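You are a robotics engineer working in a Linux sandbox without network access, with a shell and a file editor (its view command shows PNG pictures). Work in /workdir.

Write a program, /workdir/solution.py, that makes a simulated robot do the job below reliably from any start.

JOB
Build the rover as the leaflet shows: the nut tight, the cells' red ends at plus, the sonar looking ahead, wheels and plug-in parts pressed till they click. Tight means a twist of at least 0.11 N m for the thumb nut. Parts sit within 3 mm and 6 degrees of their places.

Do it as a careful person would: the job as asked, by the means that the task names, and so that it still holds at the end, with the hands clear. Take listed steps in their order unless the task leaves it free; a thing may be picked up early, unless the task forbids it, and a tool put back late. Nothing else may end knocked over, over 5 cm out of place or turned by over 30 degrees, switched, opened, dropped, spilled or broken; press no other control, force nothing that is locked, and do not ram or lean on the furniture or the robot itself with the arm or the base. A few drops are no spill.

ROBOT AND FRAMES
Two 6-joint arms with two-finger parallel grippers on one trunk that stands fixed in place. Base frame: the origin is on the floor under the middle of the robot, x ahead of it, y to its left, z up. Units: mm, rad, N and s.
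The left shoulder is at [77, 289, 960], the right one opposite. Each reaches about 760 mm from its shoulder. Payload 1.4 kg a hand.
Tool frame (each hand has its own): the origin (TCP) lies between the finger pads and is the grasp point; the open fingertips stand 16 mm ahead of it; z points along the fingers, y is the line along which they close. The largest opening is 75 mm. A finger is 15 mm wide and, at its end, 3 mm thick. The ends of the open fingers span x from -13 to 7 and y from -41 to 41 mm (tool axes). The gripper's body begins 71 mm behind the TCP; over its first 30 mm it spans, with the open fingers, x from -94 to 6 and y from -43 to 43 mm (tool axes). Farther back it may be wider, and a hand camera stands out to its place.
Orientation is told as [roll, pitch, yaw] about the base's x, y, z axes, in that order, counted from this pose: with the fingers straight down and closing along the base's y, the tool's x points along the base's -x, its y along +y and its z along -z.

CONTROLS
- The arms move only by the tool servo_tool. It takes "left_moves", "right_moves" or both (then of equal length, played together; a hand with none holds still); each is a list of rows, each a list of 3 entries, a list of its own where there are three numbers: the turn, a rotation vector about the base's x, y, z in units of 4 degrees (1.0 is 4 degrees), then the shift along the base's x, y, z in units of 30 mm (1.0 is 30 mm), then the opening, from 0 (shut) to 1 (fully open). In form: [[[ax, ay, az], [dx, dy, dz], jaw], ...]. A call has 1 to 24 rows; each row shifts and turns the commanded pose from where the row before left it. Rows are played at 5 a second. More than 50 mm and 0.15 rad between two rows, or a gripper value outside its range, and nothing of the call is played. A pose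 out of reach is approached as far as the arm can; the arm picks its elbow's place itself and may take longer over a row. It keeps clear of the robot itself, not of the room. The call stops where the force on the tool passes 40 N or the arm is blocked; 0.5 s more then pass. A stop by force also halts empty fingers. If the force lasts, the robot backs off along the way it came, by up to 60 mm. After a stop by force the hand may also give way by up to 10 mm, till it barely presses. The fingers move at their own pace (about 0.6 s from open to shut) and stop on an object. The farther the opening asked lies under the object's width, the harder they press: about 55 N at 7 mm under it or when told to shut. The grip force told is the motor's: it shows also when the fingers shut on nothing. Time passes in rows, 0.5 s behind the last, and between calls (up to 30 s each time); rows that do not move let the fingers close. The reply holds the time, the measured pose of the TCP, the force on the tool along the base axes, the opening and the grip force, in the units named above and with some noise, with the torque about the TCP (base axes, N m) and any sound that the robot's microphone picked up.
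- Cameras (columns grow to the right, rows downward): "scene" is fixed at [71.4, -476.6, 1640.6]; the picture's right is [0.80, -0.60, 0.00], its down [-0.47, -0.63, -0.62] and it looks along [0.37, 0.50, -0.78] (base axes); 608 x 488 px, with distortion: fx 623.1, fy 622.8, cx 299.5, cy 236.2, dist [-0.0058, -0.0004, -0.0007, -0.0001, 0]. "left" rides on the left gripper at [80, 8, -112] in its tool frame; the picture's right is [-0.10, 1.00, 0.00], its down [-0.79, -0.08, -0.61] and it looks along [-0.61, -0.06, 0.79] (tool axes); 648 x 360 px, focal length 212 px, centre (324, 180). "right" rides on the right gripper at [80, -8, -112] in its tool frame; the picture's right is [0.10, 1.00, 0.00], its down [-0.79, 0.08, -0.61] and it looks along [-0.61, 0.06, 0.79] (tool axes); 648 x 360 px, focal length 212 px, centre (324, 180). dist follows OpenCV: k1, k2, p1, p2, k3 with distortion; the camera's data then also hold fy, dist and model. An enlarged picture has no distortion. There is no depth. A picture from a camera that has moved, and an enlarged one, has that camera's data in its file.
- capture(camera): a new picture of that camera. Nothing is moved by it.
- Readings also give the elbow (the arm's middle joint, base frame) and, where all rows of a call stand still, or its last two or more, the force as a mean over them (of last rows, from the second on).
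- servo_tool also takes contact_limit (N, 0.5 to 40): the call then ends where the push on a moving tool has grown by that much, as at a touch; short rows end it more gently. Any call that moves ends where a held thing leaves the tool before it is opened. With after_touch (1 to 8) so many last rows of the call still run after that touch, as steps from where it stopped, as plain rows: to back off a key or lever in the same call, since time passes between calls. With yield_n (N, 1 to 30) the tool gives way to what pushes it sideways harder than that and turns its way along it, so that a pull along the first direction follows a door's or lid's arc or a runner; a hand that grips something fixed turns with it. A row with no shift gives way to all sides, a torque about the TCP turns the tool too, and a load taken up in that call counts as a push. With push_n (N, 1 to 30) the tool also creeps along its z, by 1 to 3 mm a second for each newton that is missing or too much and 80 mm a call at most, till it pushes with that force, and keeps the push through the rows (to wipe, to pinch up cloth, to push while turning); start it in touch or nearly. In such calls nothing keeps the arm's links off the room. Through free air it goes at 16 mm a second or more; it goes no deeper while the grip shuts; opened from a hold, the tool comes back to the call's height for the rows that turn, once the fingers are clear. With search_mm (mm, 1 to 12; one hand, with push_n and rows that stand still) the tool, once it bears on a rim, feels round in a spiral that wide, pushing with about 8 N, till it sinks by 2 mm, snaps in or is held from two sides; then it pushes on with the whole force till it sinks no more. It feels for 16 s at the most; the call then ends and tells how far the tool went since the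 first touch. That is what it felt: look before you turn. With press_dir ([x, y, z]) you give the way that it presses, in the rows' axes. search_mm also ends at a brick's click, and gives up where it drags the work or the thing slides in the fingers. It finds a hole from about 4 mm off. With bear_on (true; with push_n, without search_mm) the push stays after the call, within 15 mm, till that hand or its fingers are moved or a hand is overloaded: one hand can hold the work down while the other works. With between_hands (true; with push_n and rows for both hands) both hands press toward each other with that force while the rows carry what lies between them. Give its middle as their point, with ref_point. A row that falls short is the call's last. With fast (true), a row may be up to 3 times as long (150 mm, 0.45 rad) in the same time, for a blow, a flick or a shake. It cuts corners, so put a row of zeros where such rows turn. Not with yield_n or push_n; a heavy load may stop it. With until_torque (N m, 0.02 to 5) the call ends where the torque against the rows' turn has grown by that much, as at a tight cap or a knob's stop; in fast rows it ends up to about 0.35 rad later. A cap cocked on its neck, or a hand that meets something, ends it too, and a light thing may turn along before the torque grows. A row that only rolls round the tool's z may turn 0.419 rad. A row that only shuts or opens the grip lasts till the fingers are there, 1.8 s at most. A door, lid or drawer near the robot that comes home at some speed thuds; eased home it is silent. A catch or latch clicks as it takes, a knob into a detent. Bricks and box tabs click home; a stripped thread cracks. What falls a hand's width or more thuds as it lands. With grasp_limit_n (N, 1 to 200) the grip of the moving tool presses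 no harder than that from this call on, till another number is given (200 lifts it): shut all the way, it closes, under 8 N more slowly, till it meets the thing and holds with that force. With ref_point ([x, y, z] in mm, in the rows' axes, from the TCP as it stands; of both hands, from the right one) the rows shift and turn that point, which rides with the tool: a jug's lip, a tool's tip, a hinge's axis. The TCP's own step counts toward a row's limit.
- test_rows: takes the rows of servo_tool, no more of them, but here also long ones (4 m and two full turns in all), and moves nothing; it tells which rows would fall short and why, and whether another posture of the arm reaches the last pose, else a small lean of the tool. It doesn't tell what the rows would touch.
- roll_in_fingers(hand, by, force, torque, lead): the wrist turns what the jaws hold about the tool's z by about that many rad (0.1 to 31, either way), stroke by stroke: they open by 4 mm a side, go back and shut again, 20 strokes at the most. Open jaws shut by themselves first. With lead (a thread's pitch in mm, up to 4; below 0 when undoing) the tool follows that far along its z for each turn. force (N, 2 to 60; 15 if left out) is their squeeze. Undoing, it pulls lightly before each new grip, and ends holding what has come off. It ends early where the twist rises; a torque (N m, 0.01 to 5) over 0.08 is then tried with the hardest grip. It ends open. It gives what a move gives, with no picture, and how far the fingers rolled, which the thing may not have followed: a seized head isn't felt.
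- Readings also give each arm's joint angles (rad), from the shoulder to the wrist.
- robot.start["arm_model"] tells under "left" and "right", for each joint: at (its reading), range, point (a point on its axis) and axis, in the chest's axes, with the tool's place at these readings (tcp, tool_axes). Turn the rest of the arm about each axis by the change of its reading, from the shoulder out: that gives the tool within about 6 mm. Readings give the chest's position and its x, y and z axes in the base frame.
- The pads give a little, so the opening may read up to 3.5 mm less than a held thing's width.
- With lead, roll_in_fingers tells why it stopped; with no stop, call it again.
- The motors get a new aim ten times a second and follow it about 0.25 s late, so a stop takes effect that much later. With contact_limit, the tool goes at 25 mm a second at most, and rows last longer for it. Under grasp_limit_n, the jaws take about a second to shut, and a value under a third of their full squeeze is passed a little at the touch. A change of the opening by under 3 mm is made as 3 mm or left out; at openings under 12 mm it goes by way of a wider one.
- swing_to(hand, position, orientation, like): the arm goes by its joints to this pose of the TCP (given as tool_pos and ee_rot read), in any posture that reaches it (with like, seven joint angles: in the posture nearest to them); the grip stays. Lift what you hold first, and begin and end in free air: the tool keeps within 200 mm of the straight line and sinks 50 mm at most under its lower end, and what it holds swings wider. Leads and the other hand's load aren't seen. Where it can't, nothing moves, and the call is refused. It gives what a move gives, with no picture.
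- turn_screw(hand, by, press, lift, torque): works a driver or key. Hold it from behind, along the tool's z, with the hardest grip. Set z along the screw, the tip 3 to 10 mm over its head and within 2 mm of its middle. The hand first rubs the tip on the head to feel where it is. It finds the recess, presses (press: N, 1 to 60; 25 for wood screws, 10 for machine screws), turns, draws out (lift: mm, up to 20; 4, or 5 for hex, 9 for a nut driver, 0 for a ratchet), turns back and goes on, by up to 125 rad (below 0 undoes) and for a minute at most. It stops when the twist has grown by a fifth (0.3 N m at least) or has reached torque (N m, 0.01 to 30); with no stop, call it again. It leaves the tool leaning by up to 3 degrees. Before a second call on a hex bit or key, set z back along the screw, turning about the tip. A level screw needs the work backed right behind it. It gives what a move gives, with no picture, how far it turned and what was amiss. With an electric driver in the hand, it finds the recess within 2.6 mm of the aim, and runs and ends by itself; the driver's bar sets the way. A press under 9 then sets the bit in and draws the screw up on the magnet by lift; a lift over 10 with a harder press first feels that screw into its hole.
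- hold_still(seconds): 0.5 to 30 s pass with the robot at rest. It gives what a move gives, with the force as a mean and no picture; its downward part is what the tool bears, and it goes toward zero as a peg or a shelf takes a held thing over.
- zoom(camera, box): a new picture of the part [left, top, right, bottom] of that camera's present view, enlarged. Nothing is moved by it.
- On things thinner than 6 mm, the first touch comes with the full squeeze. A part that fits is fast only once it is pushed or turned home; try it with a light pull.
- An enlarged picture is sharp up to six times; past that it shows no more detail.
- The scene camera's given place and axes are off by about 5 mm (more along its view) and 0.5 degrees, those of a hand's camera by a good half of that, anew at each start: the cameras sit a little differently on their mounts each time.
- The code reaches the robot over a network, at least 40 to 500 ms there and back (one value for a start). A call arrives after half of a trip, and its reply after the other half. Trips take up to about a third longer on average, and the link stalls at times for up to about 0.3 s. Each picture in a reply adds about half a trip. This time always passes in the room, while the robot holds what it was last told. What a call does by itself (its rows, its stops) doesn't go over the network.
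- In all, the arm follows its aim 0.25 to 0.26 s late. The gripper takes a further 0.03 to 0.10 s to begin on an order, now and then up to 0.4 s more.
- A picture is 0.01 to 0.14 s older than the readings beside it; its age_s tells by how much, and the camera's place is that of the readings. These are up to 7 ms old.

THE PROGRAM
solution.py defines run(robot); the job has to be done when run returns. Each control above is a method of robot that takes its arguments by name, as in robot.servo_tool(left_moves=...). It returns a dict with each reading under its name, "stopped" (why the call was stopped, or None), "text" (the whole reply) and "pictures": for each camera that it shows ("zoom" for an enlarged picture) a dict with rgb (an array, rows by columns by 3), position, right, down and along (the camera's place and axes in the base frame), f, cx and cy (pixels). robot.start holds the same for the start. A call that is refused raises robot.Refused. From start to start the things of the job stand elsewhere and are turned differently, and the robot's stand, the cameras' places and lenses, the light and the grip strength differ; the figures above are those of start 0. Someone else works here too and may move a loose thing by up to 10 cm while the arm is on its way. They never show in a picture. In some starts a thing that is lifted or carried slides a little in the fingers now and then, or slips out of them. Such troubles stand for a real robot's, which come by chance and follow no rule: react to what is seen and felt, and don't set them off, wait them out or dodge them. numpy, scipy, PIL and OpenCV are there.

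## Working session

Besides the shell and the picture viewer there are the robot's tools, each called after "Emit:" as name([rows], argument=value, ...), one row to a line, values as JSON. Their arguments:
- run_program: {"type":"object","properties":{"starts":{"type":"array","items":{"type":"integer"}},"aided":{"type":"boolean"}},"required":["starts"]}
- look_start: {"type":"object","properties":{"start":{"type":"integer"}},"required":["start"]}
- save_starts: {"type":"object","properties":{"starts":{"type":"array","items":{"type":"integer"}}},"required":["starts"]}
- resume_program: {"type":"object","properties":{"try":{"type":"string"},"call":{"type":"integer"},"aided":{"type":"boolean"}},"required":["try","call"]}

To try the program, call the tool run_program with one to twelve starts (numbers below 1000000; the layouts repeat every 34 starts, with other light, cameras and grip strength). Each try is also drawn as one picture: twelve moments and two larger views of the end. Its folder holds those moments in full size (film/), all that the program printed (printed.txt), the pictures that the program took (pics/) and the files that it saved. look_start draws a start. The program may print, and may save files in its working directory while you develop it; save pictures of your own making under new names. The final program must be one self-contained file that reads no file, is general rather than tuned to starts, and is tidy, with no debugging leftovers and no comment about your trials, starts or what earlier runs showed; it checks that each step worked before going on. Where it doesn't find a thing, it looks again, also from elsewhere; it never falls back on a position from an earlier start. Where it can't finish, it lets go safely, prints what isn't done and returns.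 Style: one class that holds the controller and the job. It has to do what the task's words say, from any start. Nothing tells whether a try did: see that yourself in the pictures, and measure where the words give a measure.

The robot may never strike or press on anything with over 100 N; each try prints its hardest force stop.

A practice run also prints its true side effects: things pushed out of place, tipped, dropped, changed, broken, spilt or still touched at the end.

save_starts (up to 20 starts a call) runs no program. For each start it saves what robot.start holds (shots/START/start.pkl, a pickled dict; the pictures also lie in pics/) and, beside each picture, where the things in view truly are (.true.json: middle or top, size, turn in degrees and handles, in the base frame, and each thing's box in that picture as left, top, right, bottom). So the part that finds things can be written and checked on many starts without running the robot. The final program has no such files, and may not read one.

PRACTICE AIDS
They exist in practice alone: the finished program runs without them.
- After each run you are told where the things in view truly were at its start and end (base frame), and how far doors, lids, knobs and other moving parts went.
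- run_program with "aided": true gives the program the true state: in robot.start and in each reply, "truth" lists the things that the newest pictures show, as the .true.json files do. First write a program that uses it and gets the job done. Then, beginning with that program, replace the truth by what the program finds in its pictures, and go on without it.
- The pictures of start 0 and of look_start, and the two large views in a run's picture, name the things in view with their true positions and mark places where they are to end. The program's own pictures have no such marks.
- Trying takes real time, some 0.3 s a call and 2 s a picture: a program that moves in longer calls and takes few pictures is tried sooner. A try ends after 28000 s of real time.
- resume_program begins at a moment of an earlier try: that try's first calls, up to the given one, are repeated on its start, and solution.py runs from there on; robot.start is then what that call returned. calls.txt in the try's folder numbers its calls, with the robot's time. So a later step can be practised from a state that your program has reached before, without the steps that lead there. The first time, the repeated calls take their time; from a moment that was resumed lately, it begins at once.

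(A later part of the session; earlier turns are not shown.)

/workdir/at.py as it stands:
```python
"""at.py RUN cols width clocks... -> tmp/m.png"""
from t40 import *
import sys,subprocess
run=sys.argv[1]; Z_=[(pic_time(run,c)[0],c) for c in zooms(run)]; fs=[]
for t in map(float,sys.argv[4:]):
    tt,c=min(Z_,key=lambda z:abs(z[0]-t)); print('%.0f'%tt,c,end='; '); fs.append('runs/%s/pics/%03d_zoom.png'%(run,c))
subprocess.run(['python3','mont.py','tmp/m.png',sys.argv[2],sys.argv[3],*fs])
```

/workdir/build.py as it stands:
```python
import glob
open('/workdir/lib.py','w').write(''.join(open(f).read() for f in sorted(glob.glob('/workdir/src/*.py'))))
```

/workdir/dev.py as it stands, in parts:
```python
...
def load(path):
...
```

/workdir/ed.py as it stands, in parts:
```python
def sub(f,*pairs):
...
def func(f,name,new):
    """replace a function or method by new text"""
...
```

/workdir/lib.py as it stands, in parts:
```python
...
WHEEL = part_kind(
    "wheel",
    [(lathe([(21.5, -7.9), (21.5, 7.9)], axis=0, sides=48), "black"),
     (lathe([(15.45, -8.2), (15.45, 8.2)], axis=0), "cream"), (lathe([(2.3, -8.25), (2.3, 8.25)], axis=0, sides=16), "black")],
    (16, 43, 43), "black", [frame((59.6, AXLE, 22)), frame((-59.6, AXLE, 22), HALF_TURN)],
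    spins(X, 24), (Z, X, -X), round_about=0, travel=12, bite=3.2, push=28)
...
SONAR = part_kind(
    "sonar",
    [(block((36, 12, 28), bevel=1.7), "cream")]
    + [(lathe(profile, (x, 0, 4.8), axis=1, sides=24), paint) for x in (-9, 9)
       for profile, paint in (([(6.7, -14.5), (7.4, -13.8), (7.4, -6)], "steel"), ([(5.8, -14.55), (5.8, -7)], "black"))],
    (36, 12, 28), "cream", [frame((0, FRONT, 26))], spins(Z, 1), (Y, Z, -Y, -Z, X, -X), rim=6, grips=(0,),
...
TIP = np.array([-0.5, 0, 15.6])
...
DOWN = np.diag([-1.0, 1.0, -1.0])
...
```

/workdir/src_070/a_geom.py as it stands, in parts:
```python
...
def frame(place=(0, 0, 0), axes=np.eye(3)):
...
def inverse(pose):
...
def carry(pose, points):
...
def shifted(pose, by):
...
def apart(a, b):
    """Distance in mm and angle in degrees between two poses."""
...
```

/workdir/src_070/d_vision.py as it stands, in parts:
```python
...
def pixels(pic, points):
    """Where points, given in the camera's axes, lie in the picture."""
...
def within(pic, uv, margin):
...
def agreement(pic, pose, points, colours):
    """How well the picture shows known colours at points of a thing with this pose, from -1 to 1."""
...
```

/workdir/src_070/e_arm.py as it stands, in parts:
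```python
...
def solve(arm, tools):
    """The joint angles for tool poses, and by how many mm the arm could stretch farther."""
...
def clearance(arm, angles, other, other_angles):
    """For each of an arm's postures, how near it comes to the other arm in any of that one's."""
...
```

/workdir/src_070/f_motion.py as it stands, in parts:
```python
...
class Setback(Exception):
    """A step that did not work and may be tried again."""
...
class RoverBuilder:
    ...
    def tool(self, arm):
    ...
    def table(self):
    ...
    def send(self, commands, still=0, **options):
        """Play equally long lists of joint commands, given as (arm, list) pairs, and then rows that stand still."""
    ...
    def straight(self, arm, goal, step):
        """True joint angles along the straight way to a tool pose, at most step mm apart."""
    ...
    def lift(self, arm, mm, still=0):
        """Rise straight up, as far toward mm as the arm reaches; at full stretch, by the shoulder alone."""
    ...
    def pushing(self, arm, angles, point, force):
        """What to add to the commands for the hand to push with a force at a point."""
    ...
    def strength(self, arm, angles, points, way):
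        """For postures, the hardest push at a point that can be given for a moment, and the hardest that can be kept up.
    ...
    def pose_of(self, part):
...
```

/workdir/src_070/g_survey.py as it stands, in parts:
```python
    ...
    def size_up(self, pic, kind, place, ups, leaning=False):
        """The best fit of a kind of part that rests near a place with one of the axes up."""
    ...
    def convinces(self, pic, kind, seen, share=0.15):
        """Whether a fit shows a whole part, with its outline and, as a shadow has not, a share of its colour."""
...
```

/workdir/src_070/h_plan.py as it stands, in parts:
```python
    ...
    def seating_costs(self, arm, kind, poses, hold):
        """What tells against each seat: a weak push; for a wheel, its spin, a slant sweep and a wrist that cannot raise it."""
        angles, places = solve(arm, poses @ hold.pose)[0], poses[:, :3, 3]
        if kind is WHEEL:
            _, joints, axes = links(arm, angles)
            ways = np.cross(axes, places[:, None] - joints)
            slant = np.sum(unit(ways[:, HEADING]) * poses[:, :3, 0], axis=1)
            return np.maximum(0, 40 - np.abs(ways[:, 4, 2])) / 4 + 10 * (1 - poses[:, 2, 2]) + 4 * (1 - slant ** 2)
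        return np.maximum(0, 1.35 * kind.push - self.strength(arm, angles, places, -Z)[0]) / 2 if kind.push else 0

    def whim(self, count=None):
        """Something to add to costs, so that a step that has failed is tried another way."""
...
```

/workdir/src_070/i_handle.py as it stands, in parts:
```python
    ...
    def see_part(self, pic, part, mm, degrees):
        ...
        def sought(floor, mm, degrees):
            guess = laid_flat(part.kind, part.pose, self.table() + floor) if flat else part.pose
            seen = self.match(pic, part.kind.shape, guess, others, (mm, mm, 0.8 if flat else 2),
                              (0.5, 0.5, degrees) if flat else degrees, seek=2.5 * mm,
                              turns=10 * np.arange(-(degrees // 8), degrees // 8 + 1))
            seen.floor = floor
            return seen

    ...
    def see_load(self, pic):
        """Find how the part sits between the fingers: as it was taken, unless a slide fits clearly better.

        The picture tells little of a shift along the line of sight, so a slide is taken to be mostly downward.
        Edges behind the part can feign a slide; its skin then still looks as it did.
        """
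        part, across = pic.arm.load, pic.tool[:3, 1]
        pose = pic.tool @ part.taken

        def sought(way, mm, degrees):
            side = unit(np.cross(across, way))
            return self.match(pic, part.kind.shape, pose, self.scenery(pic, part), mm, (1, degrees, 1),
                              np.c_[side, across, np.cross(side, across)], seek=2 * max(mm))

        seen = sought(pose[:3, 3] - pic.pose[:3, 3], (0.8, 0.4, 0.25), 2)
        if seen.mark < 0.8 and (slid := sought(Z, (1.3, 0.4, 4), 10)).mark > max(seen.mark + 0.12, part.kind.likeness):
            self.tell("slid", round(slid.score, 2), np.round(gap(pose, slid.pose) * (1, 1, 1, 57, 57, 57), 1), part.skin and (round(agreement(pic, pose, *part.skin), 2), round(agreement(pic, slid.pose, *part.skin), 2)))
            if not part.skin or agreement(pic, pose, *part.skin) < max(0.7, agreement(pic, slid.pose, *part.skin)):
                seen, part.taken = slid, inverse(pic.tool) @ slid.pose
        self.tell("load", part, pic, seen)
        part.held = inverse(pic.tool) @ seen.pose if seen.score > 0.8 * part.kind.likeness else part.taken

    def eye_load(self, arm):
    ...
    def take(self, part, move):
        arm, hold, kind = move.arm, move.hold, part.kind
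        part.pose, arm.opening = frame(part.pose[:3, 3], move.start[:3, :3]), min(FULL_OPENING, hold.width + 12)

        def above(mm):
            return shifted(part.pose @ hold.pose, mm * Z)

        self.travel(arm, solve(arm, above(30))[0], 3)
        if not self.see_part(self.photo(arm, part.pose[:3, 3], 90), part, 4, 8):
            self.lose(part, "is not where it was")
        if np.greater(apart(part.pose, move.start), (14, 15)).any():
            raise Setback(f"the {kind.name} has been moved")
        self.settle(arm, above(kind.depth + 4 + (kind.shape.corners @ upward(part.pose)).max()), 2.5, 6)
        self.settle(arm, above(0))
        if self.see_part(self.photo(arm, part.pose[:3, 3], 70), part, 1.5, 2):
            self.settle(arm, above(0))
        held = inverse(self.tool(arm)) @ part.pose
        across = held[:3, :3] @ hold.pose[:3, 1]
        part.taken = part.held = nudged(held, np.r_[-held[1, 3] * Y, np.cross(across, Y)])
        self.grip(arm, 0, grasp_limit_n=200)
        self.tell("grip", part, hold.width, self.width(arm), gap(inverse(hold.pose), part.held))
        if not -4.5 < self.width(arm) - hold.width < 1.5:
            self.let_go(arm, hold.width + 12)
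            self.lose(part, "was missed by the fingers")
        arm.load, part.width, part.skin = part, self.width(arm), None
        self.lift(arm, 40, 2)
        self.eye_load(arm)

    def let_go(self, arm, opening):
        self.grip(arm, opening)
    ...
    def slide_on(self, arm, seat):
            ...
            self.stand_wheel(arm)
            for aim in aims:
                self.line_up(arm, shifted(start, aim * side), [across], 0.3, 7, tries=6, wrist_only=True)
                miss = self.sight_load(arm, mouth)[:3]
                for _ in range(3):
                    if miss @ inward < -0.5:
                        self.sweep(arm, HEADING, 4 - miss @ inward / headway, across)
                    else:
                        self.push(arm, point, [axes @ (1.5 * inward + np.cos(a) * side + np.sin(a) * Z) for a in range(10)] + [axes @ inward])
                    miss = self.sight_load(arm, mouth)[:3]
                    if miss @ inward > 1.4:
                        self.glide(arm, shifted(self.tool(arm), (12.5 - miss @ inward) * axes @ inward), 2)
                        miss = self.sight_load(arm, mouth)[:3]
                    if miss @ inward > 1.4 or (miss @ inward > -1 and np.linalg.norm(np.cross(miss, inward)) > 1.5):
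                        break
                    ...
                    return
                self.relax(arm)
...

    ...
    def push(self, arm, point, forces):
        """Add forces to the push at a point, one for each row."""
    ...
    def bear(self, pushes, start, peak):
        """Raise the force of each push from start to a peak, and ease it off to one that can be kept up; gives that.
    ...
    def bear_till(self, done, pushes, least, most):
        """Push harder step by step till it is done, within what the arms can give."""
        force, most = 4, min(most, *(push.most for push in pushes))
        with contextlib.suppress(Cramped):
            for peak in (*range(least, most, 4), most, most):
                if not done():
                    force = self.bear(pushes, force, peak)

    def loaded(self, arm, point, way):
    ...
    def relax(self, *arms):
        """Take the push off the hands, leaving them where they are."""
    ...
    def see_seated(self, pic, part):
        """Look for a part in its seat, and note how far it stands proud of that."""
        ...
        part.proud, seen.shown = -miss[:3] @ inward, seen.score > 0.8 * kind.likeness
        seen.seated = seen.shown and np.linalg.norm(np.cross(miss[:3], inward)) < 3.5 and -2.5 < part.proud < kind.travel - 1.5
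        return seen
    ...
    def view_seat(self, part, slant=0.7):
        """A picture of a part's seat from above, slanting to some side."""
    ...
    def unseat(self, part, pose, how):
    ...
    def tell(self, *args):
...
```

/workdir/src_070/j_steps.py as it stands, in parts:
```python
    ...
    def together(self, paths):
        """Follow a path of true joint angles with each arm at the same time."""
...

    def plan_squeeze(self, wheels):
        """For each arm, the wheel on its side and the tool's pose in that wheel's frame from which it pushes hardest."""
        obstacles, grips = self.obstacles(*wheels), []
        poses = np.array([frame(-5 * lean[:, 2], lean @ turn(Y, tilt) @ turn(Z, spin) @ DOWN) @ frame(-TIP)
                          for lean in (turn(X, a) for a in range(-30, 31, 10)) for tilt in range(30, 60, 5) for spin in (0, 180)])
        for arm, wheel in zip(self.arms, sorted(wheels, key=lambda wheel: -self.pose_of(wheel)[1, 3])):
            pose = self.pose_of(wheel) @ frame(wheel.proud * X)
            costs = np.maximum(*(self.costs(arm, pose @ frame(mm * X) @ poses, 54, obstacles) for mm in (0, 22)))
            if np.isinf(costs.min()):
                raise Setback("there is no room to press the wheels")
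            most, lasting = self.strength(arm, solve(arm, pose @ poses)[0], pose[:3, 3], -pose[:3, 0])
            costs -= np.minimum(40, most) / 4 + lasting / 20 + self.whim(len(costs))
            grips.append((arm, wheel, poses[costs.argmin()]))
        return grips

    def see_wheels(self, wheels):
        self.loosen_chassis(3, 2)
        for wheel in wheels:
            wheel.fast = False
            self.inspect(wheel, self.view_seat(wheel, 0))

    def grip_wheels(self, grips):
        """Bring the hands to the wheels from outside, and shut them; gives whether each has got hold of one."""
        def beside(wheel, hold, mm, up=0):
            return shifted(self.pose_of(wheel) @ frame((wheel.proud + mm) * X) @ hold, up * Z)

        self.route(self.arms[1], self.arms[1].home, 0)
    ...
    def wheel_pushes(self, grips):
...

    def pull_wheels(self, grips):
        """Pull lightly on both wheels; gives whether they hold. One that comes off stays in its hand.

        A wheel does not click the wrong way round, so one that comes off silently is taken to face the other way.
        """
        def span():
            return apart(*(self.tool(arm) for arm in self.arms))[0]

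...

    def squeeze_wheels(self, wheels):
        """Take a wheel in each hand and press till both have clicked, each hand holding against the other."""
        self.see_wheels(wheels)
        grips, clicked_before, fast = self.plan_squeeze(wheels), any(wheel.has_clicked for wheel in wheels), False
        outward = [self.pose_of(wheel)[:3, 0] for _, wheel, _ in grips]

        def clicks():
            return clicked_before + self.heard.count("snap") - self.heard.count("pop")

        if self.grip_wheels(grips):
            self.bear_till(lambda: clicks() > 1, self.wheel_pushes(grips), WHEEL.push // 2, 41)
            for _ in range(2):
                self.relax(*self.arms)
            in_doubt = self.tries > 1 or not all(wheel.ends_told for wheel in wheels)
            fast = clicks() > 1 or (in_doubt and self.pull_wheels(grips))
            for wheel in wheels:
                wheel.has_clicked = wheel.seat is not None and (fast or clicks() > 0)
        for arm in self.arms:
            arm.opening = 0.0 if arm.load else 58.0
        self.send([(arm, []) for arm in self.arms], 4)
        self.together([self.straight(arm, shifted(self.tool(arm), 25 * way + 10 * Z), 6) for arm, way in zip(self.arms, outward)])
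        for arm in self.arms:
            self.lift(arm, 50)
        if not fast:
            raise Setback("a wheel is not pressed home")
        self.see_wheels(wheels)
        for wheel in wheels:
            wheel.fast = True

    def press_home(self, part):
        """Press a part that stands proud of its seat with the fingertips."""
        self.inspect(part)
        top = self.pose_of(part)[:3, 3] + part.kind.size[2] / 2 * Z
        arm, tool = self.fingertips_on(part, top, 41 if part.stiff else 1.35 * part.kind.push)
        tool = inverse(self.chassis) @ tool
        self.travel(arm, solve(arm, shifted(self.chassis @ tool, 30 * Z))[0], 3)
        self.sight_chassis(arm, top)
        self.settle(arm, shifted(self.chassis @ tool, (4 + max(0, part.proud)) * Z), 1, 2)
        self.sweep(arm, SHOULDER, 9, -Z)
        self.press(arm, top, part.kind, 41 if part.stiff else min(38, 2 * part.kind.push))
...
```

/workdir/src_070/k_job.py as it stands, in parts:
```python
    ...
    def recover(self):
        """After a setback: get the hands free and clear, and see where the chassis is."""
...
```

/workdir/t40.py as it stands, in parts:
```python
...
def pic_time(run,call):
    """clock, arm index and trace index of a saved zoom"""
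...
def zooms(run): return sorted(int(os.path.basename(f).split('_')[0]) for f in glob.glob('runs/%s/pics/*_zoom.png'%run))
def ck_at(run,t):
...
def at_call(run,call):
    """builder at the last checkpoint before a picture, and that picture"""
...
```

```bash
cd /workdir; cat ed.py | head -30; cat > /tmp/e.py <<'E'
from ed import *
sub('h_plan', '''for a wheel, its spin, a slant sweep and a wrist that cannot raise it."""''',
 '''for a wheel, its spin, a slant sweep and a wrist that digs it in.

        The soft wrist gives way where the tyre rubs on the table, and that has to raise the wheel.
        """''',
 '''            return np.maximum(0, 40 - np.abs(ways[:, 4, 2])) / 4 + 10 * (1 - poses[:, 2, 2]) + 4 * (1 - slant ** 2)''',
 '''            rise = ways[:, 4, 2] * np.sign(np.sum(ways[:, 4] * poses[:, :3, 0], axis=1))
            return np.maximum(0, 40 - rise) / 6 + 10 * (1 - poses[:, 2, 2]) + 4 * (1 - slant ** 2)''')
sub('i_handle',
 '''        if seen.mark < 0.8 and (slid := sought(Z, (1.3, 0.4, 4), 10)).mark > max(seen.mark + 0.12, part.kind.likeness):''',
 '''        leeway = ((1.3, 0.4, 4), 10) if part.skin else ((1.3, 0.4, 0.3), 3)
        if seen.mark < 0.8 and (slid := sought(Z, *leeway)).mark > max(seen.mark + 0.12, part.kind.likeness):''',
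 '''agreement(pic, pose, *part.skin) < max(0.7, agreement(pic, slid.pose, *part.skin)):''',
 '''agreement(pic, pose, *part.skin) < agreement(pic, slid.pose, *part.skin):''',
 '''        Edges behind the part can feign a slide; its skin then still looks as it did.''',
 '''        Edges behind the part can feign a slide; its skin then still looks as it did. It has none before it is lifted.''',
 '''        self.lift(arm, 40, 2)
        self.eye_load(arm)''','''        self.eye_load(arm)
        self.lift(arm, 40, 2)
        self.eye_load(arm)''',
 '''(mm, mm, 0.8 if flat else 2)''','''(mm, mm, 0.8 if flat else 3)''',
 '''and -2.5 < part.proud <''','''and -4 < part.proud <''',
 '''                        self.push(arm, point, [axes @ (1.5 * inward + np.cos(a) * side + np.sin(a) * Z) for a in range(10)] + [axes @ inward])''',
 '''                        wiggle = [1.5 * inward + np.cos(a) * side + (np.sin(a) - 0.4) * Z for a in range(10)]
                        self.push(arm, point, np.array([*wiggle, inward - 0.3 * Z]) @ axes.T)''',
 '''(miss @ inward > -1 and np.linalg.norm(np.cross(miss, inward)) > 1.5)''','''(miss @ inward > -1 and abs(miss @ side) > 1.8)''',
 '''        """Push harder step by step till it is done, within what the arms can give."""
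        force, most = 4, min(most, *(push.most for push in pushes))
        with contextlib.suppress(Cramped):
            for peak in (*range(least, most, 4), most, most):
                if not done():
                    force = self.bear(pushes, force, peak)
''','''        """Push harder step by step till it is done, within what the arms can give; gives the hardest push."""
        force, hardest, most = 4, 0, min(most, *(push.most for push in pushes))
        with contextlib.suppress(Cramped):
            for peak in (*range(least, most, 4), most, most):
                if not done():
                    force, hardest = self.bear(pushes, force, peak), peak
        return hardest
''')
func('j_steps','plan_squeeze','''    def plan_squeeze(self, wheels):
        """For each arm, the wheel on its side and the tool's pose in that wheel's frame from which the two push hardest.

        The poses that are commanded for a hard push lie far beyond the wheels, where they have to pass each other.
        """
        obstacles, forces, costs, mosts, aims = self.obstacles(*wheels), np.arange(12, 41, 4), [], [], []
        wheels = sorted(wheels, key=lambda wheel: -self.pose_of(wheel)[1, 3])
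        poses = np.array([frame(-5 * lean[:, 2], lean @ turn(Y, tilt) @ turn(Z, spin) @ DOWN) @ frame(-TIP)
                          for lean in (turn(X, a) for a in range(-30, 31, 10)) for tilt in range(30, 60, 5) for spin in (0, 180)])
        for arm, wheel in zip(self.arms, wheels):
            pose = self.pose_of(wheel) @ frame(wheel.proud * X)
            angles, hub, way = solve(arm, pose @ poses)[0], pose[:3, 3], -pose[:3, 0]
            most, lasting = self.strength(arm, angles, hub, way)
            costs.append(np.maximum(*(self.costs(arm, pose @ frame(mm * X) @ poses, 54, obstacles) for mm in (0, 22)))
                         - lasting / 20 + self.whim(len(poses)))
            mosts.append(most)
            aims.append(np.stack([at + self.pushing(arm, at, hub, np.outer(forces, way)) for at in angles], axis=1))
        gaps = np.array([[clearance(self.arms[1], rights, self.arms[0], left[None]) for left in lefts] for lefts, rights in zip(*aims)])
        hardest = np.minimum(np.minimum.outer(*mosts), 8 + 4 * np.logical_and.accumulate(gaps > -25).sum(axis=0))
        totals = np.add.outer(*costs) - hardest / 2
        if np.isinf(totals.min()):
            raise Setback("there is no room to press the wheels")
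        best = np.unravel_index(totals.argmin(), totals.shape)
        self.facts = hardest[best], [most[k] for most, k in zip(mosts, best)], gaps[(slice(None), *best)].round()
        return list(zip(self.arms, wheels, poses[list(best)]))
''')
func('j_steps','pull_wheels','''    def pull_wheels(self, grips):
        """Pull lightly on both wheels; gives how many mm they have come apart."""
        before = apart(*(self.tool(arm) for arm in self.arms))[0]
        self.bear(self.wheel_pushes(grips), 0, -10)
        self.relax(*self.arms)
        return apart(*(self.tool(arm) for arm in self.arms))[0] - before
''')
func('j_steps','squeeze_wheels','''    def squeeze_wheels(self, wheels):
        """Take a wheel in each hand and press till both have clicked, each hand holding against the other.

        A wheel does not click the wrong way round. So one that has withstood a hard press, and then comes off silently
        under a light pull, is taken to face the other way.
        """
        self.see_wheels(wheels)
        grips, clicked_before, fast, parted = self.plan_squeeze(wheels), any(wheel.has_clicked for wheel in wheels), False, 0
        outward = [self.pose_of(wheel)[:3, 0] for _, wheel, _ in grips]

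        def clicks():
            return clicked_before + self.heard.count("snap") - self.heard.count("pop")

        if self.grip_wheels(grips):
            hardest = self.bear_till(lambda: clicks() > 1, self.wheel_pushes(grips), WHEEL.push // 2, 41)
            for _ in range(2):
                self.relax(*self.arms)
            fast = clicks() > 1
            if not fast and hardest > 33 - 2 * self.tries and (self.tries > 1 or not all(wheel.ends_told for wheel in wheels)):
                fast = (parted := self.pull_wheels(grips)) < 7
                self.tell("pulled", round(parted, 1))
            for wheel in wheels:
                wheel.has_clicked = fast or clicks() > 0
        for arm in self.arms:
            arm.opening = 58.0
        self.send([(arm, []) for arm in self.arms], 4)
        self.together([self.straight(arm, shifted(self.tool(arm), 25 * way + 10 * Z), 6) for arm, way in zip(self.arms, outward)])
        for arm in self.arms:
            self.lift(arm, 50)
        if parted >= 7:
            self.recover()
            wheel = min(wheels, key=lambda wheel: self.see_seated(self.view_seat(wheel, 0), wheel).score)
            self.unseat(wheel, self.pose_of(wheel) @ frame(parted * X, turn(Z, 180 * ("pop" not in self.heard))), "has come off")
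        if not fast:
            raise Setback("a wheel is not pressed home")
        self.see_wheels(wheels)
        for wheel in wheels:
            wheel.fast = True
''')
E
PYTHONPATH=. python3 /tmp/e.py && python3 build.py && python3 chk.py; cat > t64.py <<'E'
from t40 import *
import sys,time
for s in (12,26,64,48,50,53,54,55,57,58,37,52):
    run='070_start%d'%s
    t=[float(l.split()[2]) for l in open('runs/%s/log.txt'%run) if l.startswith('CK') and 'press the wheels' in l][0]
    b=ck_at(run,t+1); t0=time.time(); b.tries=0
    g=b.plan_squeeze([p for p in b.parts if p.kind is WHEEL])
    print(s,b.chassis[:2,3].round(),b.facts,[(b.pose_of(w)@h)[:3,2].round(2).tolist() for a,w,h in g],round(time.time()-t0,1))
E
OMP_NUM_THREADS=1 python3 t64.py | sed 's/np.int64//g'
```

```text
def sub(f,*pairs):
    f='/workdir/src/'+f.split('/')[-1].removesuffix('.py')+'.py'; s=open(f).read()
    for a,b in zip(pairs[::2],pairs[1::2]):
        assert s.count(a)>=1,(f,a)
        s=s.replace(a,b)
    open(f,'w').write(s)
def func(f,name,new):
    """replace a function or method by new text"""
    import re
    f='/workdir/src/'+f.split('/')[-1].removesuffix('.py')+'.py'; s=open(f).read()
    m=re.search(r'^( *)(@.*\n *)?def %s\('%name,s,re.M); ind=len(m.group(1))
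    e=re.compile(r'^ {0,%d}[^ \n]'%ind,re.M).search(s,s.index('\n',m.end())+1)
    end=e.start() if e else len(s); tail=s[m.start():end]; tail=tail[len(tail.rstrip('\n')):]
    open(f,'w').write(s[:m.start()]+(new.strip('\n')+tail if new.strip() else '')+s[end:])
unused tell args
never used RoverBuilder
never used __init__
never used build
12 [421. 134.] ((24), [(31), (34)], array([  7.,  -8., -21., -25., -37., -42., -34., -39.])) [[0.29, -0.5, -0.81], [0.25, 0.7, -0.67]] 0.8
26 [ 371. -165.] ((40), [(40), (40)], array([ 39.,  20.,   4.,  -6., -10., -15., -12., -14.])) [[-0.41, -0.63, -0.66], [0.15, 0.55, -0.82]] 0.9
64 [ 404. -148.] ((39), [(39), (40)], array([ 35.,  16.,  -0.,  -9., -15., -19., -14., -15.])) [[-0.28, -0.72, -0.63], [0.27, 0.53, -0.81]] 0.9
48 [ 375. -108.] ((34), [(34), (35)], array([ 11.,   0.,  -7., -23., -18.,   3.,  -0.,  -8.])) [[0.22, -0.72, -0.66], [-0.12, 0.58, -0.81]] 0.9
50 [ 361. -157.] ((37), [(38), (37)], array([ 26.,  14.,   8.,   8.,   1., -11., -18., -22.])) [[-0.02, -0.77, -0.64], [0.02, 0.64, -0.77]] 0.9
53 [381. 111.] ((35), [(36), (35)], array([ 15.,   3.,  -7., -22., -21.,  -0.,   0., -10.])) [[-0.14, -0.51, -0.85], [0.23, 0.71, -0.67]] 0.9
54 [ 411. -172.] ((33), [(35), (33)], array([ 11.,  -3., -17., -18., -21., -19.,  -5., -11.])) [[0.24, -0.71, -0.66], [-0.0, 0.5, -0.87]] 0.9
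55 [ 403. -147.] ((31), [(31), (31)], array([ 15.,   4.,  -9., -14., -23., -15., -19., -44.])) [[0.36, -0.66, -0.66], [-0.08, 0.49, -0.87]] 0.9
57 [ 412. -165.] ((33), [(33), (33)], array([ 15.,   4.,  -6., -19., -19.,  -7.,  -5., -17.])) [[-0.0, -0.77, -0.64], [-0.14, 0.57, -0.81]] 0.8
58 [416. 169.] ((31), [(33), (31)], array([ 14.,   2., -10., -18., -21., -23., -36., -46.])) [[0.18, -0.57, -0.8], [0.05, 0.77, -0.64]] 0.9
37 [466. 183.] ((37), [(40), (37)], array([38., 27., 24., 23., 16.,  3., -4., -3.])) [[-0.0, -0.65, -0.76], [0.0, 0.82, -0.58]] 0.9
52 [ 352. -113.] ((36), [(36), (38)], array([ 22.,   9.,  -1.,  -9., -21., -15., -19., -26.])) [[-0.08, -0.71, -0.7], [0.12, 0.58, -0.81]] 0.9
```

```bash
cd /workdir; cat src/h_station.py; grep -h "snap" -A1 runs/069_start*/log.txt runs/070_start*/log.txt | grep " bear " | grep ", " | awk '{print $3}' | sort -n | uniq -c
```

```text
    # ------------------------------------------------------------ the chassis's place

    def on_wheels(self):
        return sum(part.kind is WHEEL and part.fast for part in self.parts) == 2

    def awkwardness(self, poses):
        """How ill each pose of the chassis suits the work that is left.

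        Both arms have to press the wheels, and one all the rest. An arm pushes the harder the nearer to its shoulder.
        """
        roots = np.array([arm.root[:2] for arm in self.arms])
        stiff = [part.seat[:, 3] for part in self.parts if part.stiff and part.seat is not None and not part.fast]
        marks = np.einsum("nij,pj->pni", poses[:, :2], [(0, AXLE, 0, 1), (0, PEG, 0, 1), (0, FRONT, 0, 1), *stiff])
        spans, aside = marks[:, :, None] - roots, np.abs(marks[0, :, 1])
        axle, peg, front, *seats = np.linalg.norm(spans, axis=-1)
        excess = [peg.min(axis=1) - 485, front.min(axis=1) - 420, 255 - marks[1:3, :, 0].min(axis=0)]
        excess += [3 * (seat.min(axis=1) - 355) for seat in seats]
        if not self.on_wheels():
            sideways = np.abs(np.einsum("nai,ni->na", spans[0], poses[:, :2, 1]))
            excess += [2 * (axle.min(axis=1) - 448), axle.max(axis=1) - 630, sideways.max(axis=1) - 390, 80 - aside, aside - 180,
                       12 * (poses[:, 0, 0] / 0.3) ** 2]
        return np.maximum(0, excess).sum(axis=0) / 12

    def plan_station(self):
        """The poses through which the chassis is slid to a good place, and the loose parts that are in its way."""
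        loose, rolls = [part for part in self.parts if part.seat is None], self.on_wheels()
        outlines = np.array([carry(part.pose, block(part.kind.size)) for part in loose]).reshape(-1, 8, 3)
        late = np.array([part.kind not in (MOTOR, CLAMP, NUT) and not rolls for part in loose], bool)
        headings = range(0, 360, 15) if rolls else [way + off for way in (-90, 90) for off in range(-20, 21, 10)]
        goals = np.array([self.chassis] + [frame((x, y, self.chassis[2, 3]), axes) for axes in (turn(Z, a) for a in headings)
                                           for x in range(300, 490, 10) for y in range(-300, 301, 10)])
        deck, hubs = (np.array(list(itertools.product(np.linspace(-x, x, 13), np.linspace(*y, 25), [0])))
                      for x, y in ((58, (-130, 130)), (92, (AXLE - 30, AXLE + 30))))
        turns = np.arccos(np.clip(goals[:, :3, 0] @ self.chassis[:3, 0], -1, 1))
        counts = (np.linalg.norm((goals - self.chassis)[:, :3, 3], axis=1) / 8 + 14 * turns).astype(int) + 1
        costs, best = self.awkwardness(goals) + (np.arange(len(goals)) > 0) + counts / 25, (np.inf, [self.chassis], [])
        for k in np.argsort(costs):
            if costs[k] > best[0]:
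                break
            if turns[k] > 2 or not self.bare[cells_of(carry(goals[k], np.vstack([deck, hubs])))].all():
                continue
            path = [nudged(self.chassis, gap(self.chassis, goals[k]) * share) for share in np.linspace(0, 1, counts[k] + 1)[1:]]
            local = np.array([carry(inverse(pose), outlines)[..., :2] for pose in path])
            in_way = overlap(local, (72 if rolls else 60, 132)).any(axis=0) | overlap(local[-1], (66, 136))
            in_way = in_way * (k > 0) | overlap(local[-1] - (0, AXLE), (125, 36)) & late | overlap(local[-1] - (0, AXLE), (75, 14))
            cost = costs[k] + 0.7 * in_way.sum()
            if cost < best[0] and all(self.bare[cells_of(carry(pose, 0.9 * deck))].all() for pose in path):
                best = cost, path, list(itertools.compress(loose, in_way))
        return best[1:]

    def keep_clear(self, path):
        """Reserve the table that the chassis sweeps, and that which the hands need beside the wheels."""
        zone = np.zeros(MAP_SHAPE, np.float32)
        for pose in path:
            stamp(zone, SimpleNamespace(bodies=[block((136 if self.on_wheels() else 112, 256, 2))]), pose)
        stamp(zone, SimpleNamespace(bodies=[block((330, 70, 2), (0, AXLE, 0))]), path[-1])
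        self.kept_clear = zone > 0

    def plan_drag(self, path):
        """The arm, and its tool's pose on the chassis, that holds a pair of cell clips through most of the poses."""
        obstacles, options = self.obstacles(), []
        for arm, x, y, tilt, spin in itertools.product(self.arms, (-24, 24), CELL_ROWS, range(-20, 21, 10), (0, 180)):
            hold = frame((x, y, DECK + 3), turn(Y, tilt) @ turn(Z, spin) @ DOWN) @ frame(-TIP)
            rooms = np.minimum.accumulate(self.feasible(arm, np.array(path) @ hold)[1])
            cost = self.costs(arm, shifted(self.chassis @ hold, 10 * Z)[None], 33, obstacles)[0] + (tilt / 20) ** 2
            options.append((cost + 20 * np.mean(rooms < 0.1) + 4 * np.mean(np.maximum(0, 0.4 - rooms)), arm, hold, rooms))
        cost, arm, hold, rooms = min(options, key=lambda option: option[0])
        if not cost < 20:
            raise Setback("the chassis is out of reach")
        return arm, hold, np.array(path)[rooms >= 0.1]

    def drag(self, path):
        arm, hold, path = self.plan_drag(path)
        arm.opening = 35.0
        self.travel(arm, solve(arm, shifted(self.chassis @ hold, 45 * Z))[0], 3)
        for height in (20, 0):
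            self.sight_chassis(arm, carry(self.chassis, hold[:3, 3]), 5, 2)
            self.settle(arm, shifted(self.chassis @ hold, height * Z))
        self.grip(arm, 0)
        if abs(self.width(arm) - 23.5) > 3:
            self.let_go(arm, 35)
            raise Setback("the fingers missed the chassis")
        hold = inverse(self.chassis) @ self.tool(arm)
        self.follow(arm, solve(arm, path @ hold)[0], 3)
        self.relax(arm)
        moved = self.tool(arm) @ inverse(hold)
        self.expect_chassis(moved[:2, 3], np.degrees(np.arctan2(moved[1, 0], moved[0, 0])))
        self.let_go(arm, 35)
        self.sight_chassis(arm, self.chassis[:3, 3], 8, 4)

    def station(self):
        """Slide the chassis to where the arms work well on it, first putting aside the parts that are in the way."""
        path, in_way = self.plan_station() if self.tries < 4 else ([self.chassis], [])
        self.keep_clear(path)
        self.tell("station", path[-1][:2, 3], np.degrees(np.arctan2(path[-1][1, 0], path[-1][0, 0])), [part.kind.name for part in in_way])
        for part in in_way:
            if move := self.plan(part, []):
                self.take(part, move)
                self.put_down(part, move)
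        if np.greater(apart(self.chassis, path[-1]), 1).any():
            self.drag(path)
            if np.greater(apart(self.chassis, path[-1]), (12, 6)).any():
                raise Setback("the chassis is not yet in its place")
        self.keep_clear([self.chassis])
        self.bearable = self.awkwardness(self.chassis[None])[0] + 2.5
      5 18
      8 22
     13 26
     11 30
      1 33
      3 34
```

```bash
cd /workdir; sed -i 's/for a in range(-30, 31, 10)) for tilt in range(30, 60, 5)/for a in range(-40, 41, 10)) for tilt in range(20, 60, 5)/' src/j_steps.py; python3 build.py;  OMP_NUM_THREADS=1 python3 t64.py | sed 's/np.int64//g; s/array//; s/  */ /g'; sed -n 14,45p src/c_models.py
```

```text
12 [421. 134.] ((24), [(31), (34)], ([ 7., -8., -21., -25., -37., -42., -34., -39.])) [[0.29, -0.5, -0.81], [0.25, 0.7, -0.67]] 2.2
26 [ 371. -165.] ((40), [(40), (40)], ([ 39., 20., 4., -6., -10., -15., -12., -14.])) [[-0.41, -0.63, -0.66], [0.15, 0.55, -0.82]] 2.3
64 [ 404. -148.] ((39), [(39), (40)], ([ 35., 16., -0., -9., -15., -19., -14., -15.])) [[-0.28, -0.72, -0.63], [0.27, 0.53, -0.81]] 2.4
48 [ 375. -108.] ((34), [(34), (35)], ([ 11., 0., -7., -23., -18., 3., -0., -8.])) [[0.22, -0.72, -0.66], [-0.12, 0.58, -0.81]] 2.3
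50 [ 361. -157.] ((37), [(38), (37)], ([ 26., 14., 8., 8., 1., -11., -18., -22.])) [[-0.02, -0.77, -0.64], [0.02, 0.64, -0.77]] 2.2
53 [381. 111.] ((35), [(36), (35)], ([ 15., 3., -7., -22., -21., -0., 0., -10.])) [[-0.14, -0.51, -0.85], [0.23, 0.71, -0.67]] 2.3
54 [ 411. -172.] ((33), [(35), (33)], ([ 11., -3., -17., -18., -21., -19., -5., -11.])) [[0.24, -0.71, -0.66], [-0.0, 0.5, -0.87]] 2.1
55 [ 403. -147.] ((31), [(31), (31)], ([ 15., 4., -9., -14., -23., -15., -19., -44.])) [[0.36, -0.66, -0.66], [-0.08, 0.49, -0.87]] 2.2
57 [ 412. -165.] ((33), [(33), (33)], ([ 15., 4., -6., -19., -19., -7., -5., -17.])) [[-0.0, -0.77, -0.64], [-0.14, 0.57, -0.81]] 2.2
58 [416. 169.] ((31), [(31), (31)], ([ 3., -13., -25., -17., -2., -22., -26., -51.])) [[-0.14, -0.36, -0.92], [0.19, 0.72, -0.67]] 2.4
37 [466. 183.] ((37), [(40), (37)], ([38., 27., 24., 23., 16., 3., -4., -3.])) [[-0.0, -0.65, -0.76], [0.0, 0.82, -0.58]] 2.5
52 [ 352. -113.] ((36), [(36), (38)], ([ 22., 9., -1., -9., -21., -15., -19., -26.])) [[-0.08, -0.71, -0.7], [0.12, 0.58, -0.81]] 2.6
    for s in (-1, 1):
        rims += socket((27 * s, AXLE), 38.6, 20.6, 5.5) + socket((37 * s, FRONT), 14.6, 14.6, 7.5)
        for y in CELL_ROWS:
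            rims += [wall((24 * s, y), 1, inner, 7.8, 10.4) for inner in (-9.3, 9.3)]
            solids.append((wall((0, y), 0, 33.2 * s, 14, 14), "unsure"))
            solids.append((block((10.6, 14, 0.1), (42.9 * s, y, DECK)), "red" if s > 0 else "black"))
    return solids + [(rim, "rim") for rim in rims]


def wall(centre, axis, inner, length, height):
    """A wall on the deck whose face, with a lead-in at its top, lies at inner along the axis from the centre."""
    section = [(0, 0), (3, 0), (3, height), (1.5, height), (0, height - 2)]
    points = np.array([(inner + np.sign(inner) * d, s * length / 2, z) for d, z in section for s in (-1, 1)])
    return points[:, [axis, 1 - axis, 2]] + (*centre, DECK)


def socket(centre, width, length, height):
    return [wall(centre, axis, s * inner / 2, other + 6, height)
            for axis, inner, other in ((0, width, length), (1, length, width)) for s in (-1, 1)]


def spins(axis, count):
    return [turn(axis, 360 * k / count) for k in range(count)]


def part_kind(name, solids, size, paint, seats, alike, rests, rim=0.0, grips=(1,), table_grips=(0, 1, 2), depth=6.0,
              round_about=None, travel=None, bite=2.3, push=0, likeness=0.5, lean=25):
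    """A kind of part, with z up when it is mounted and its origin in the middle of the box that the fingers take.

    alike are the turns that leave it the same, rests the axes that can be up when it lies on the table, and rim is
    how far its seat reaches up its sides. It is held along one of grips for mounting, else along one of table_grips,
    with the fingertips up to depth past its middle, and clicks home under a push of about so many newtons.
```

```bash
cd /workdir; sed -i 's/for a in range(-40, 41, 10)) for tilt in range(20, 60, 5)/for a in range(-30, 31, 10)) for tilt in range(30, 60, 5)/; s/self.facts = hardest\[best\], /self.facts = costs, mosts, hardest, gaps, hardest[best], /' src/j_steps.py; python3 build.py; cat > t65.py <<'E'
from t40 import *
np.set_printoptions(linewidth=200,precision=1,suppress=True)
for s,k in ((12,0),(12,-1)):
    run='070_start%d'%s
    t=[float(l.split()[2]) for l in open('runs/%s/log.txt'%run) if l.startswith('CK') and 'press the wheels' in l][k]
    b=ck_at(run,t+1); b.tries=0
    g=b.plan_squeeze([p for p in b.parts if p.kind is WHEEL]); costs,mosts,hard,gaps,hb=b.facts[:5]
    print(b.chassis[:2,3],hb,b.arms[0].limits.round(2).tolist(),b.learnt[:6].round(2),b.learnt[30:36].round(2))
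    for c,m in zip(costs,mosts):
        print(np.where(np.isfinite(c),m,0).reshape(7,6,2).transpose(0,2,1).reshape(7,12))
    fin=np.isfinite(np.add.outer(*costs)); print('best hardest',hard[fin].max(),hard.max())
E
OMP_NUM_THREADS=1 python3 t65.py
```

```text
[421.  134.3] 24 [[-3.02, 2.58], [-1.54, 2.06], [-0.21, 2.81], [-1.3, 1.78], [-1.54, 1.54], [-2.06, 2.06]] [ 0.   0.   0.  -0.1  0.   0. ] [-0.   0.   0.   0.1  0.  -0.1]
[[ 0  0  0  0  0  0  0  0  0  0  0  0]
 [31  0  0  0  0  0 27 28 29 31  0  0]
 [31  0  0  0  0  0 27 28 29 31  0  0]
 [31  0  0  0  0  0 27 28 29 31  0  0]
 [31  0  0  0  0  0 27 28 29 31  0  0]
 [ 0  0  0  0  0  0  0  0  0  0  0  0]
 [ 0  0  0  0  0  0  0  0  0  0  0  0]]
[[ 0  0  0  0  0  0  0  0  0  0  0  0]
 [ 0  0  0  0  0  0  0  0  0  0  0  0]
 [ 0  0  0  0  0  0  0  0 34 34  0  0]
 [ 0  0  0  0  0  0 31 33 34 34  0  0]
 [ 0  0  0  0  0  0 31 33 34 34  0  0]
 [ 0  0  0  0  0  0 31 33 34 34  0  0]
 [ 0  0  0  0  0  0  0  0  0  0  0  0]]
best hardest 24 31
[423.6 135.5] 20 [[-3.02, 2.58], [-1.54, 2.06], [-0.21, 2.81], [-1.3, 1.78], [-1.54, 1.54], [-2.06, 2.06]] [ 0.   0.   0.  -0.1  0.   0. ] [-0.   0.   0.   0.1  0.1 -0.1]
[[ 0  0  0  0  0  0  0  0  0  0  0  0]
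 [31  0  0  0  0  0 27 28 29 31  0  0]
 [31  0  0  0  0  0 27 28 29 31  0  0]
 [31  0  0  0  0  0 27 28 29 31  0  0]
 [ 0  0  0  0  0  0 27 28 29 31  0  0]
 [ 0  0  0  0  0  0  0  0  0  0  0  0]
 [ 0  0  0  0  0  0  0  0  0  0  0  0]]
[[ 0  0  0  0  0  0  0  0  0  0  0  0]
 [ 0  0  0  0  0  0  0  0  0  0  0  0]
 [ 0  0  0  0  0  0  0  0  0 32  0  0]
 [ 0  0  0  0  0  0 32 32 32 32  0  0]
 [ 0  0  0  0  0  0 32 32 32 32  0  0]
 [ 0  0  0  0  0  0 32 32 32 32  0  0]
 [ 0  0  0  0  0  0  0  0  0  0  0  0]]
best hardest 20 31
```

```bash
cd /workdir; sed -n 1,13p src/c_models.py; python3 - <<'E'
import json
d=json.load(open('/workdir/shots/12/pics/000_scene.true.json'))
for t in (d if isinstance(d,list) else d.get('things',d)):
    if 'chassis' in str(t)[:80] or 'table' in str(t)[:60]: print(t)
E
ls runs/070_start12/film; python3 - <<'E'
import cv2
a=cv2.imread('/workdir/runs/070_start12/film/04_'+[f for f in __import__('os').listdir('/workdir/runs/070_start12/film') if f.startswith('04_')][0][3:]); print(a.shape)
E
```

```text
# ---------------------------------------------------------------- the kit

DECK, AXLE, PEG, FRONT, MIDDLE, CELL_ROWS = 12.0, 69.5, 109.5, -106.5, -65.5, (19.5, -22.5)
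BOARD = 6.0


def chassis_solids():
    """The chassis: x toward the plus marks, y toward the tail, z up from the table."""
    solids = [(plate(100, 245, 8.3, DECK - 4, DECK), "deck"),
              (lathe([(2.5, DECK), (2.5, 49.5), (1, 52)], (0, AXLE, 0), sides=12), "unsure"),
              (lathe([(3, DECK), (3, 20.5), (1.5, 23)], (0, PEG, 0), sides=12), "unsure")]
    rims = socket((-20, MIDDLE), 44.6, 28.6, 5) + socket((31, MIDDLE), 18.6, 24.6, 5) + socket((0, FRONT), 36.6, 12.6, 6)
{'name': 'rover chassis', 'centre': [488.0, 56.0, 766.0], 'size': [100.0, 245.0, 52.0], 'yaw': -95.0, 'tilt': 0, 'foot_top_z': [740.0, 792.0], 'box': [278, 253, 435, 334]}
00_0s.png
01_72s.png
02_189s.png
03_366s.png
04_627s.png
05_861s.png
06_1310s.png
07_1791s.png
08_2203s.png
09_2575s.png
10_3170s.png
11_3525s.png
(400, 640, 3)
```

```bash
cd /workdir; python3 at.py 070_start12 3 500 1375 1385 1400 30 45 60
```

```text
1370 769; 1385 778; 1400 785; 29 21; 48 36; 57 43; 
```

View /workdir/tmp/m.png

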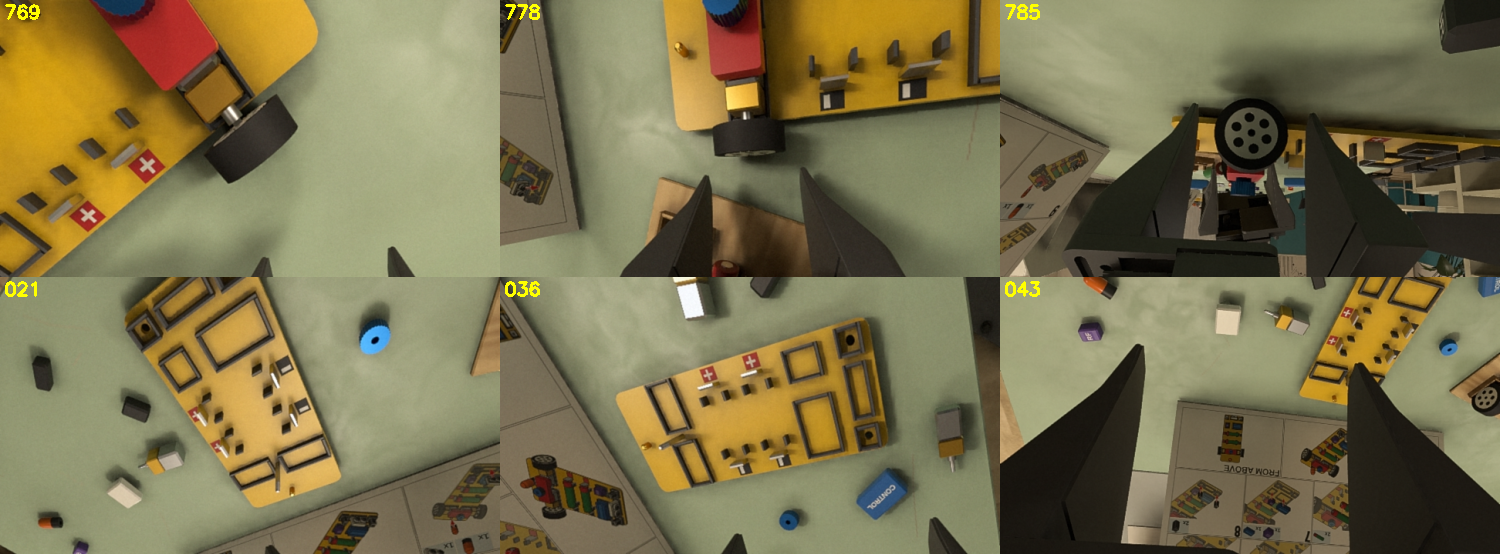

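```bash
cd /workdir; sed -i 's/accumulate(gaps > -25)/accumulate(gaps > -28)/' src/j_steps.py; python3 build.py; cat > t66.py <<'E'
from t40 import *
import sys
np.set_printoptions(linewidth=200,precision=1,suppress=True)
for s in map(int,sys.argv[1:]):
    run='070_start%d'%s
    t=[float(l.split()[2]) for l in open('runs/%s/log.txt'%run) if l.startswith('CK') and 'press the wheels' in l][0]
    b=ck_at(run,t+1); b.tries=0; b.parts=[p for p in b.parts if p.seat is not None]; b.ground[:]=0
    print(s,'y -240..240 step 40')
    for x in (420,):
      for h in (-110,-100,-90,-80,-70):
        row=[]
        for y in range(-240,241,40):
            b.chassis=frame((x+(5 if h!=-90 else 0),y,b.table()),turn(Z,h))
            try: b.plan_squeeze([p for p in b.parts if p.kind is WHEEL]); row.append(int(b.facts[4]))
            except Setback: row.append(0)
        print(x,'%4d'%h,' '.join('%2d'%r for r in row),flush=True)
E
(OMP_NUM_THREADS=1 python3 t66.py 12 55 58 > tmp/a.txt &  OMP_NUM_THREADS=1 python3 t66.py 54 57 53 > tmp/b.txt; wait); paste tmp/a.txt tmp/b.txt
```

```text
12 y -240..240 step 40	54 y -240..240 step 40
420 -110  0  0 24 24 25 25 26 27 28 28 29 30 29	420 -110  0 24 25 26 26 27 28 29 30 31 31 30 28
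420 -100 26 26 26 27 27 28 28 28 29 29 30 30 31	420 -100 28 28 28 29 29 30 30 31 31 32 32 32 33
420  -90 31 31 31 31 31 31 31 31 31 31 31 31 31	420  -90 32 32 32 32 32 32 32 32 32 32 32 32 32
420  -80 33 32 32 31 31 30 30 29 29 28 28 28 27	420  -80 30 31 30 30 29 29 28 28 28 27 27 27 26
420  -70 28 29 31 30 29 28 28 27 26 26 25 24  0	420  -70 28 28 30 29 28 27 27 26 25 25 24 23  0
55 y -240..240 step 40	57 y -240..240 step 40
420 -110  0 24 24 25 25 26 27 28 28 29 30 30 29	420 -110  0 24 24 25 25 26 27 28 28 29 30 30 29
420 -100 26 27 27 28 28 28 29 29 30 30 31 31 32	420 -100 26 27 27 28 28 28 29 29 30 30 31 31 32
420  -90 32 32 32 32 32 32 32 32 32 32 32 32 32	420  -90 32 32 32 32 32 32 32 32 32 32 32 32 32
420  -80 31 31 30 30 29 29 28 28 28 27 27 26 26	420  -80 32 31 31 30 30 29 29 29 28 28 27 27 27
420  -70 29 30 30 29 28 27 26 26 25 24 24 23  0	420  -70 29 30 30 29 28 28 27 26 26 25 24 24  0
58 y -240..240 step 40	53 y -240..240 step 40
420 -110  0 24 24 25 25 26 27 28 28 29 30 30 29	420 -110  0 24 24 25 25 26 27 28 28 29 30 30 29
420 -100 26 27 27 28 28 28 29 29 30 30 31 31 32	420 -100 26 27 27 28 28 28 29 29 30 30 31 31 32
420  -90 32 32 32 32 32 32 32 32 32 32 32 32 32	420  -90 32 32 32 32 32 32 32 32 32 32 32 32 32
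420  -80 32 32 31 31 30 30 29 29 28 28 28 27 27	420  -80 32 31 31 30 30 29 29 28 28 28 27 27 26
420  -70 29 30 30 30 29 28 27 26 26 25 24 24  0	420  -70 29 30 29 29 28 28 27 26 25 25 24 24  0
```

```bash
cd /workdir; OMP_NUM_THREADS=1 python3 t64.py | sed 's/np.int64//g; s/array//; s/  */ /g' | grep -a "^12 " | cut -c1-40; cat > t67.py <<'E'
from t40 import *
import sys,time
for run,ts,place in (('070_start37',(2136.3,2156.5,2207.6,2226.6,2260.5,2280,2299.5),(638,190)),('070_start12',(3371.9,),(350,17))):
  Z_=[(pic_time(run,c)[0],c) for c in zooms(run) if c>1250]
  for t in ts:
    c=max([z for z in Z_ if abs(z[0]-t)<1.5],key=lambda z:z[1])[1]; b,pic=at_call(run,c)
    b.parts=[p for p in b.parts if p.kind is not SONAR]; msg=[]; b.tell=lambda *a:msg.append(a[-1])
    out=[]
    for up in SONAR.rests:
        seen=b.size_up(pic,SONAR,np.r_[place,b.table()],[up]); msg.clear(); b.convinces(pic,SONAR,seen); out.append('%.2f/%s'%(seen.score,msg[0] if msg else '-'))
    print(t,c,out)
E
OMP_NUM_THREADS=1 python3 t67.py
```

```text
12 [421. 134.] ([([ inf, inf, inf, inf, 
2136.3 1316 ['0.00/-', '0.00/-', '0.00/-', '0.00/-', '0.00/-', '0.00/-']Traceback (most recent call last):
  File "/workdir/t67.py", line 6, in <module>
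    c=max([z for z in Z_ if abs(z[0]-t)<1.5],key=lambda z:z[1])[1]; b,pic=at_call(run,c)
      ~~~^^^^^^^^^^^^^^^^^^^^^^^^^^^^^^^^^^^^^^^^^^^^^^^^^^^^^^
ValueError: max() iterable argument is empty
```

```bash
cd /workdir; sed -i 's/self.facts = costs, mosts, hardest, gaps, hardest\[best\], /self.facts = hardest[best], /' src/j_steps.py; python3 build.py; OMP_NUM_THREADS=1 python3 t64.py | sed 's/np.int64//g; s/array//; s/  */ /g' | head -1; cat > t67.py <<'E'
from t40 import *
import sys,time
for run,lo,place in (('070_start37',1295,(638,190)),('070_start12',1830,(350,17))):
  n=0
  for c in [c for c in zooms(run) if c>lo]:
    b,pic=at_call(run,c); loc=carry(inverse(pic.pose),np.r_[place,b.table()+8])
    if not within(pic,pixels(pic,loc[None]),60).all() or n>9: continue
    b.parts=[p for p in b.parts if p.kind is not SONAR]; msg=[]; b.tell=lambda *a:msg.append(a[-1])
    out=[]; n+=1
    for up in SONAR.rests:
        seen=b.size_up(pic,SONAR,np.r_[place,b.table()],[up]); msg.clear(); b.convinces(pic,SONAR,seen); out.append('%.2f/%s'%(seen.score,msg[0] if msg else '-'))
    print(c,round(pic.f/loc[2],1),out)
E
OMP_NUM_THREADS=1 python3 t67.py
```

```text
12 [421. 134.] ((31), [(31), (34)], ([ 6., -8., -22., -26., -2., -0., -8., -19.])) [[-0.15, -0.5, -0.85], [0.25, 0.7, -0.67]] 1.0
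1298 2.0 ['0.58/0.52', '0.36/-', '0.60/0.68', '0.46/-', '0.33/-', '0.31/-']
1301 2.1 ['0.57/0.48', '0.39/-', '0.58/0.58', '0.43/-', '0.39/-', '0.37/-']
1304 2.2 ['0.71/0.58', '0.27/-', '0.59/0.68', '0.43/-', '0.43/-', '0.44/-']
1308 1.2 ['0.42/-', '0.34/-', '0.55/0.73', '0.36/-', '0.31/-', '0.32/-']
1311 2.4 ['0.80/0.61', '0.31/-', '0.61/0.84', '0.38/-', '0.37/-', '0.38/-']
1314 1.8 ['0.72/0.56', '0.37/-', '0.57/0.86', '0.32/-', '0.40/-', '0.39/-']
1315 3.4 ['0.70/0.51', '0.24/-', '0.64/0.81', '0.20/-', '0.27/-', '0.24/-']
1319 4.8 ['0.32/-', '0.35/-', '0.40/-', '0.38/-', '0.35/-', '0.45/-']
1323 1.4 ['0.59/0.5', '0.42/-', '0.65/0.71', '0.55/0.49', '0.37/-', '0.36/-']
1327 3.4 ['0.56/0.69', '0.29/-', '0.69/0.97', '0.23/-', '0.38/-', '0.37/-']
1839 3.5 ['0.34/-', '0.43/-', '0.20/-', '0.24/-', '0.39/-', '0.50/-']
1846 4.3 ['0.90/-', '0.34/-', '0.30/-', '0.19/-', '0.29/-', '0.39/-']
1856 3.4 ['0.82/1.0', '0.21/-', '0.09/-', '0.18/-', '0.24/-', '0.27/-']
1857 1.8 ['0.82/1.0', '0.28/-', '0.13/-', '0.31/-', '0.32/-', '0.32/-']
1863 5.2 ['0.37/-', '0.35/-', '0.18/-', '0.40/-', '0.19/-', '0.19/-']
1868 4.0 ['0.37/-', '0.22/-', '0.14/-', '0.21/-', '0.14/-', '0.07/-']
1873 5.1 ['0.17/-', '0.17/-', '0.09/-', '0.14/-', '0.00/-', '0.00/-']
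```

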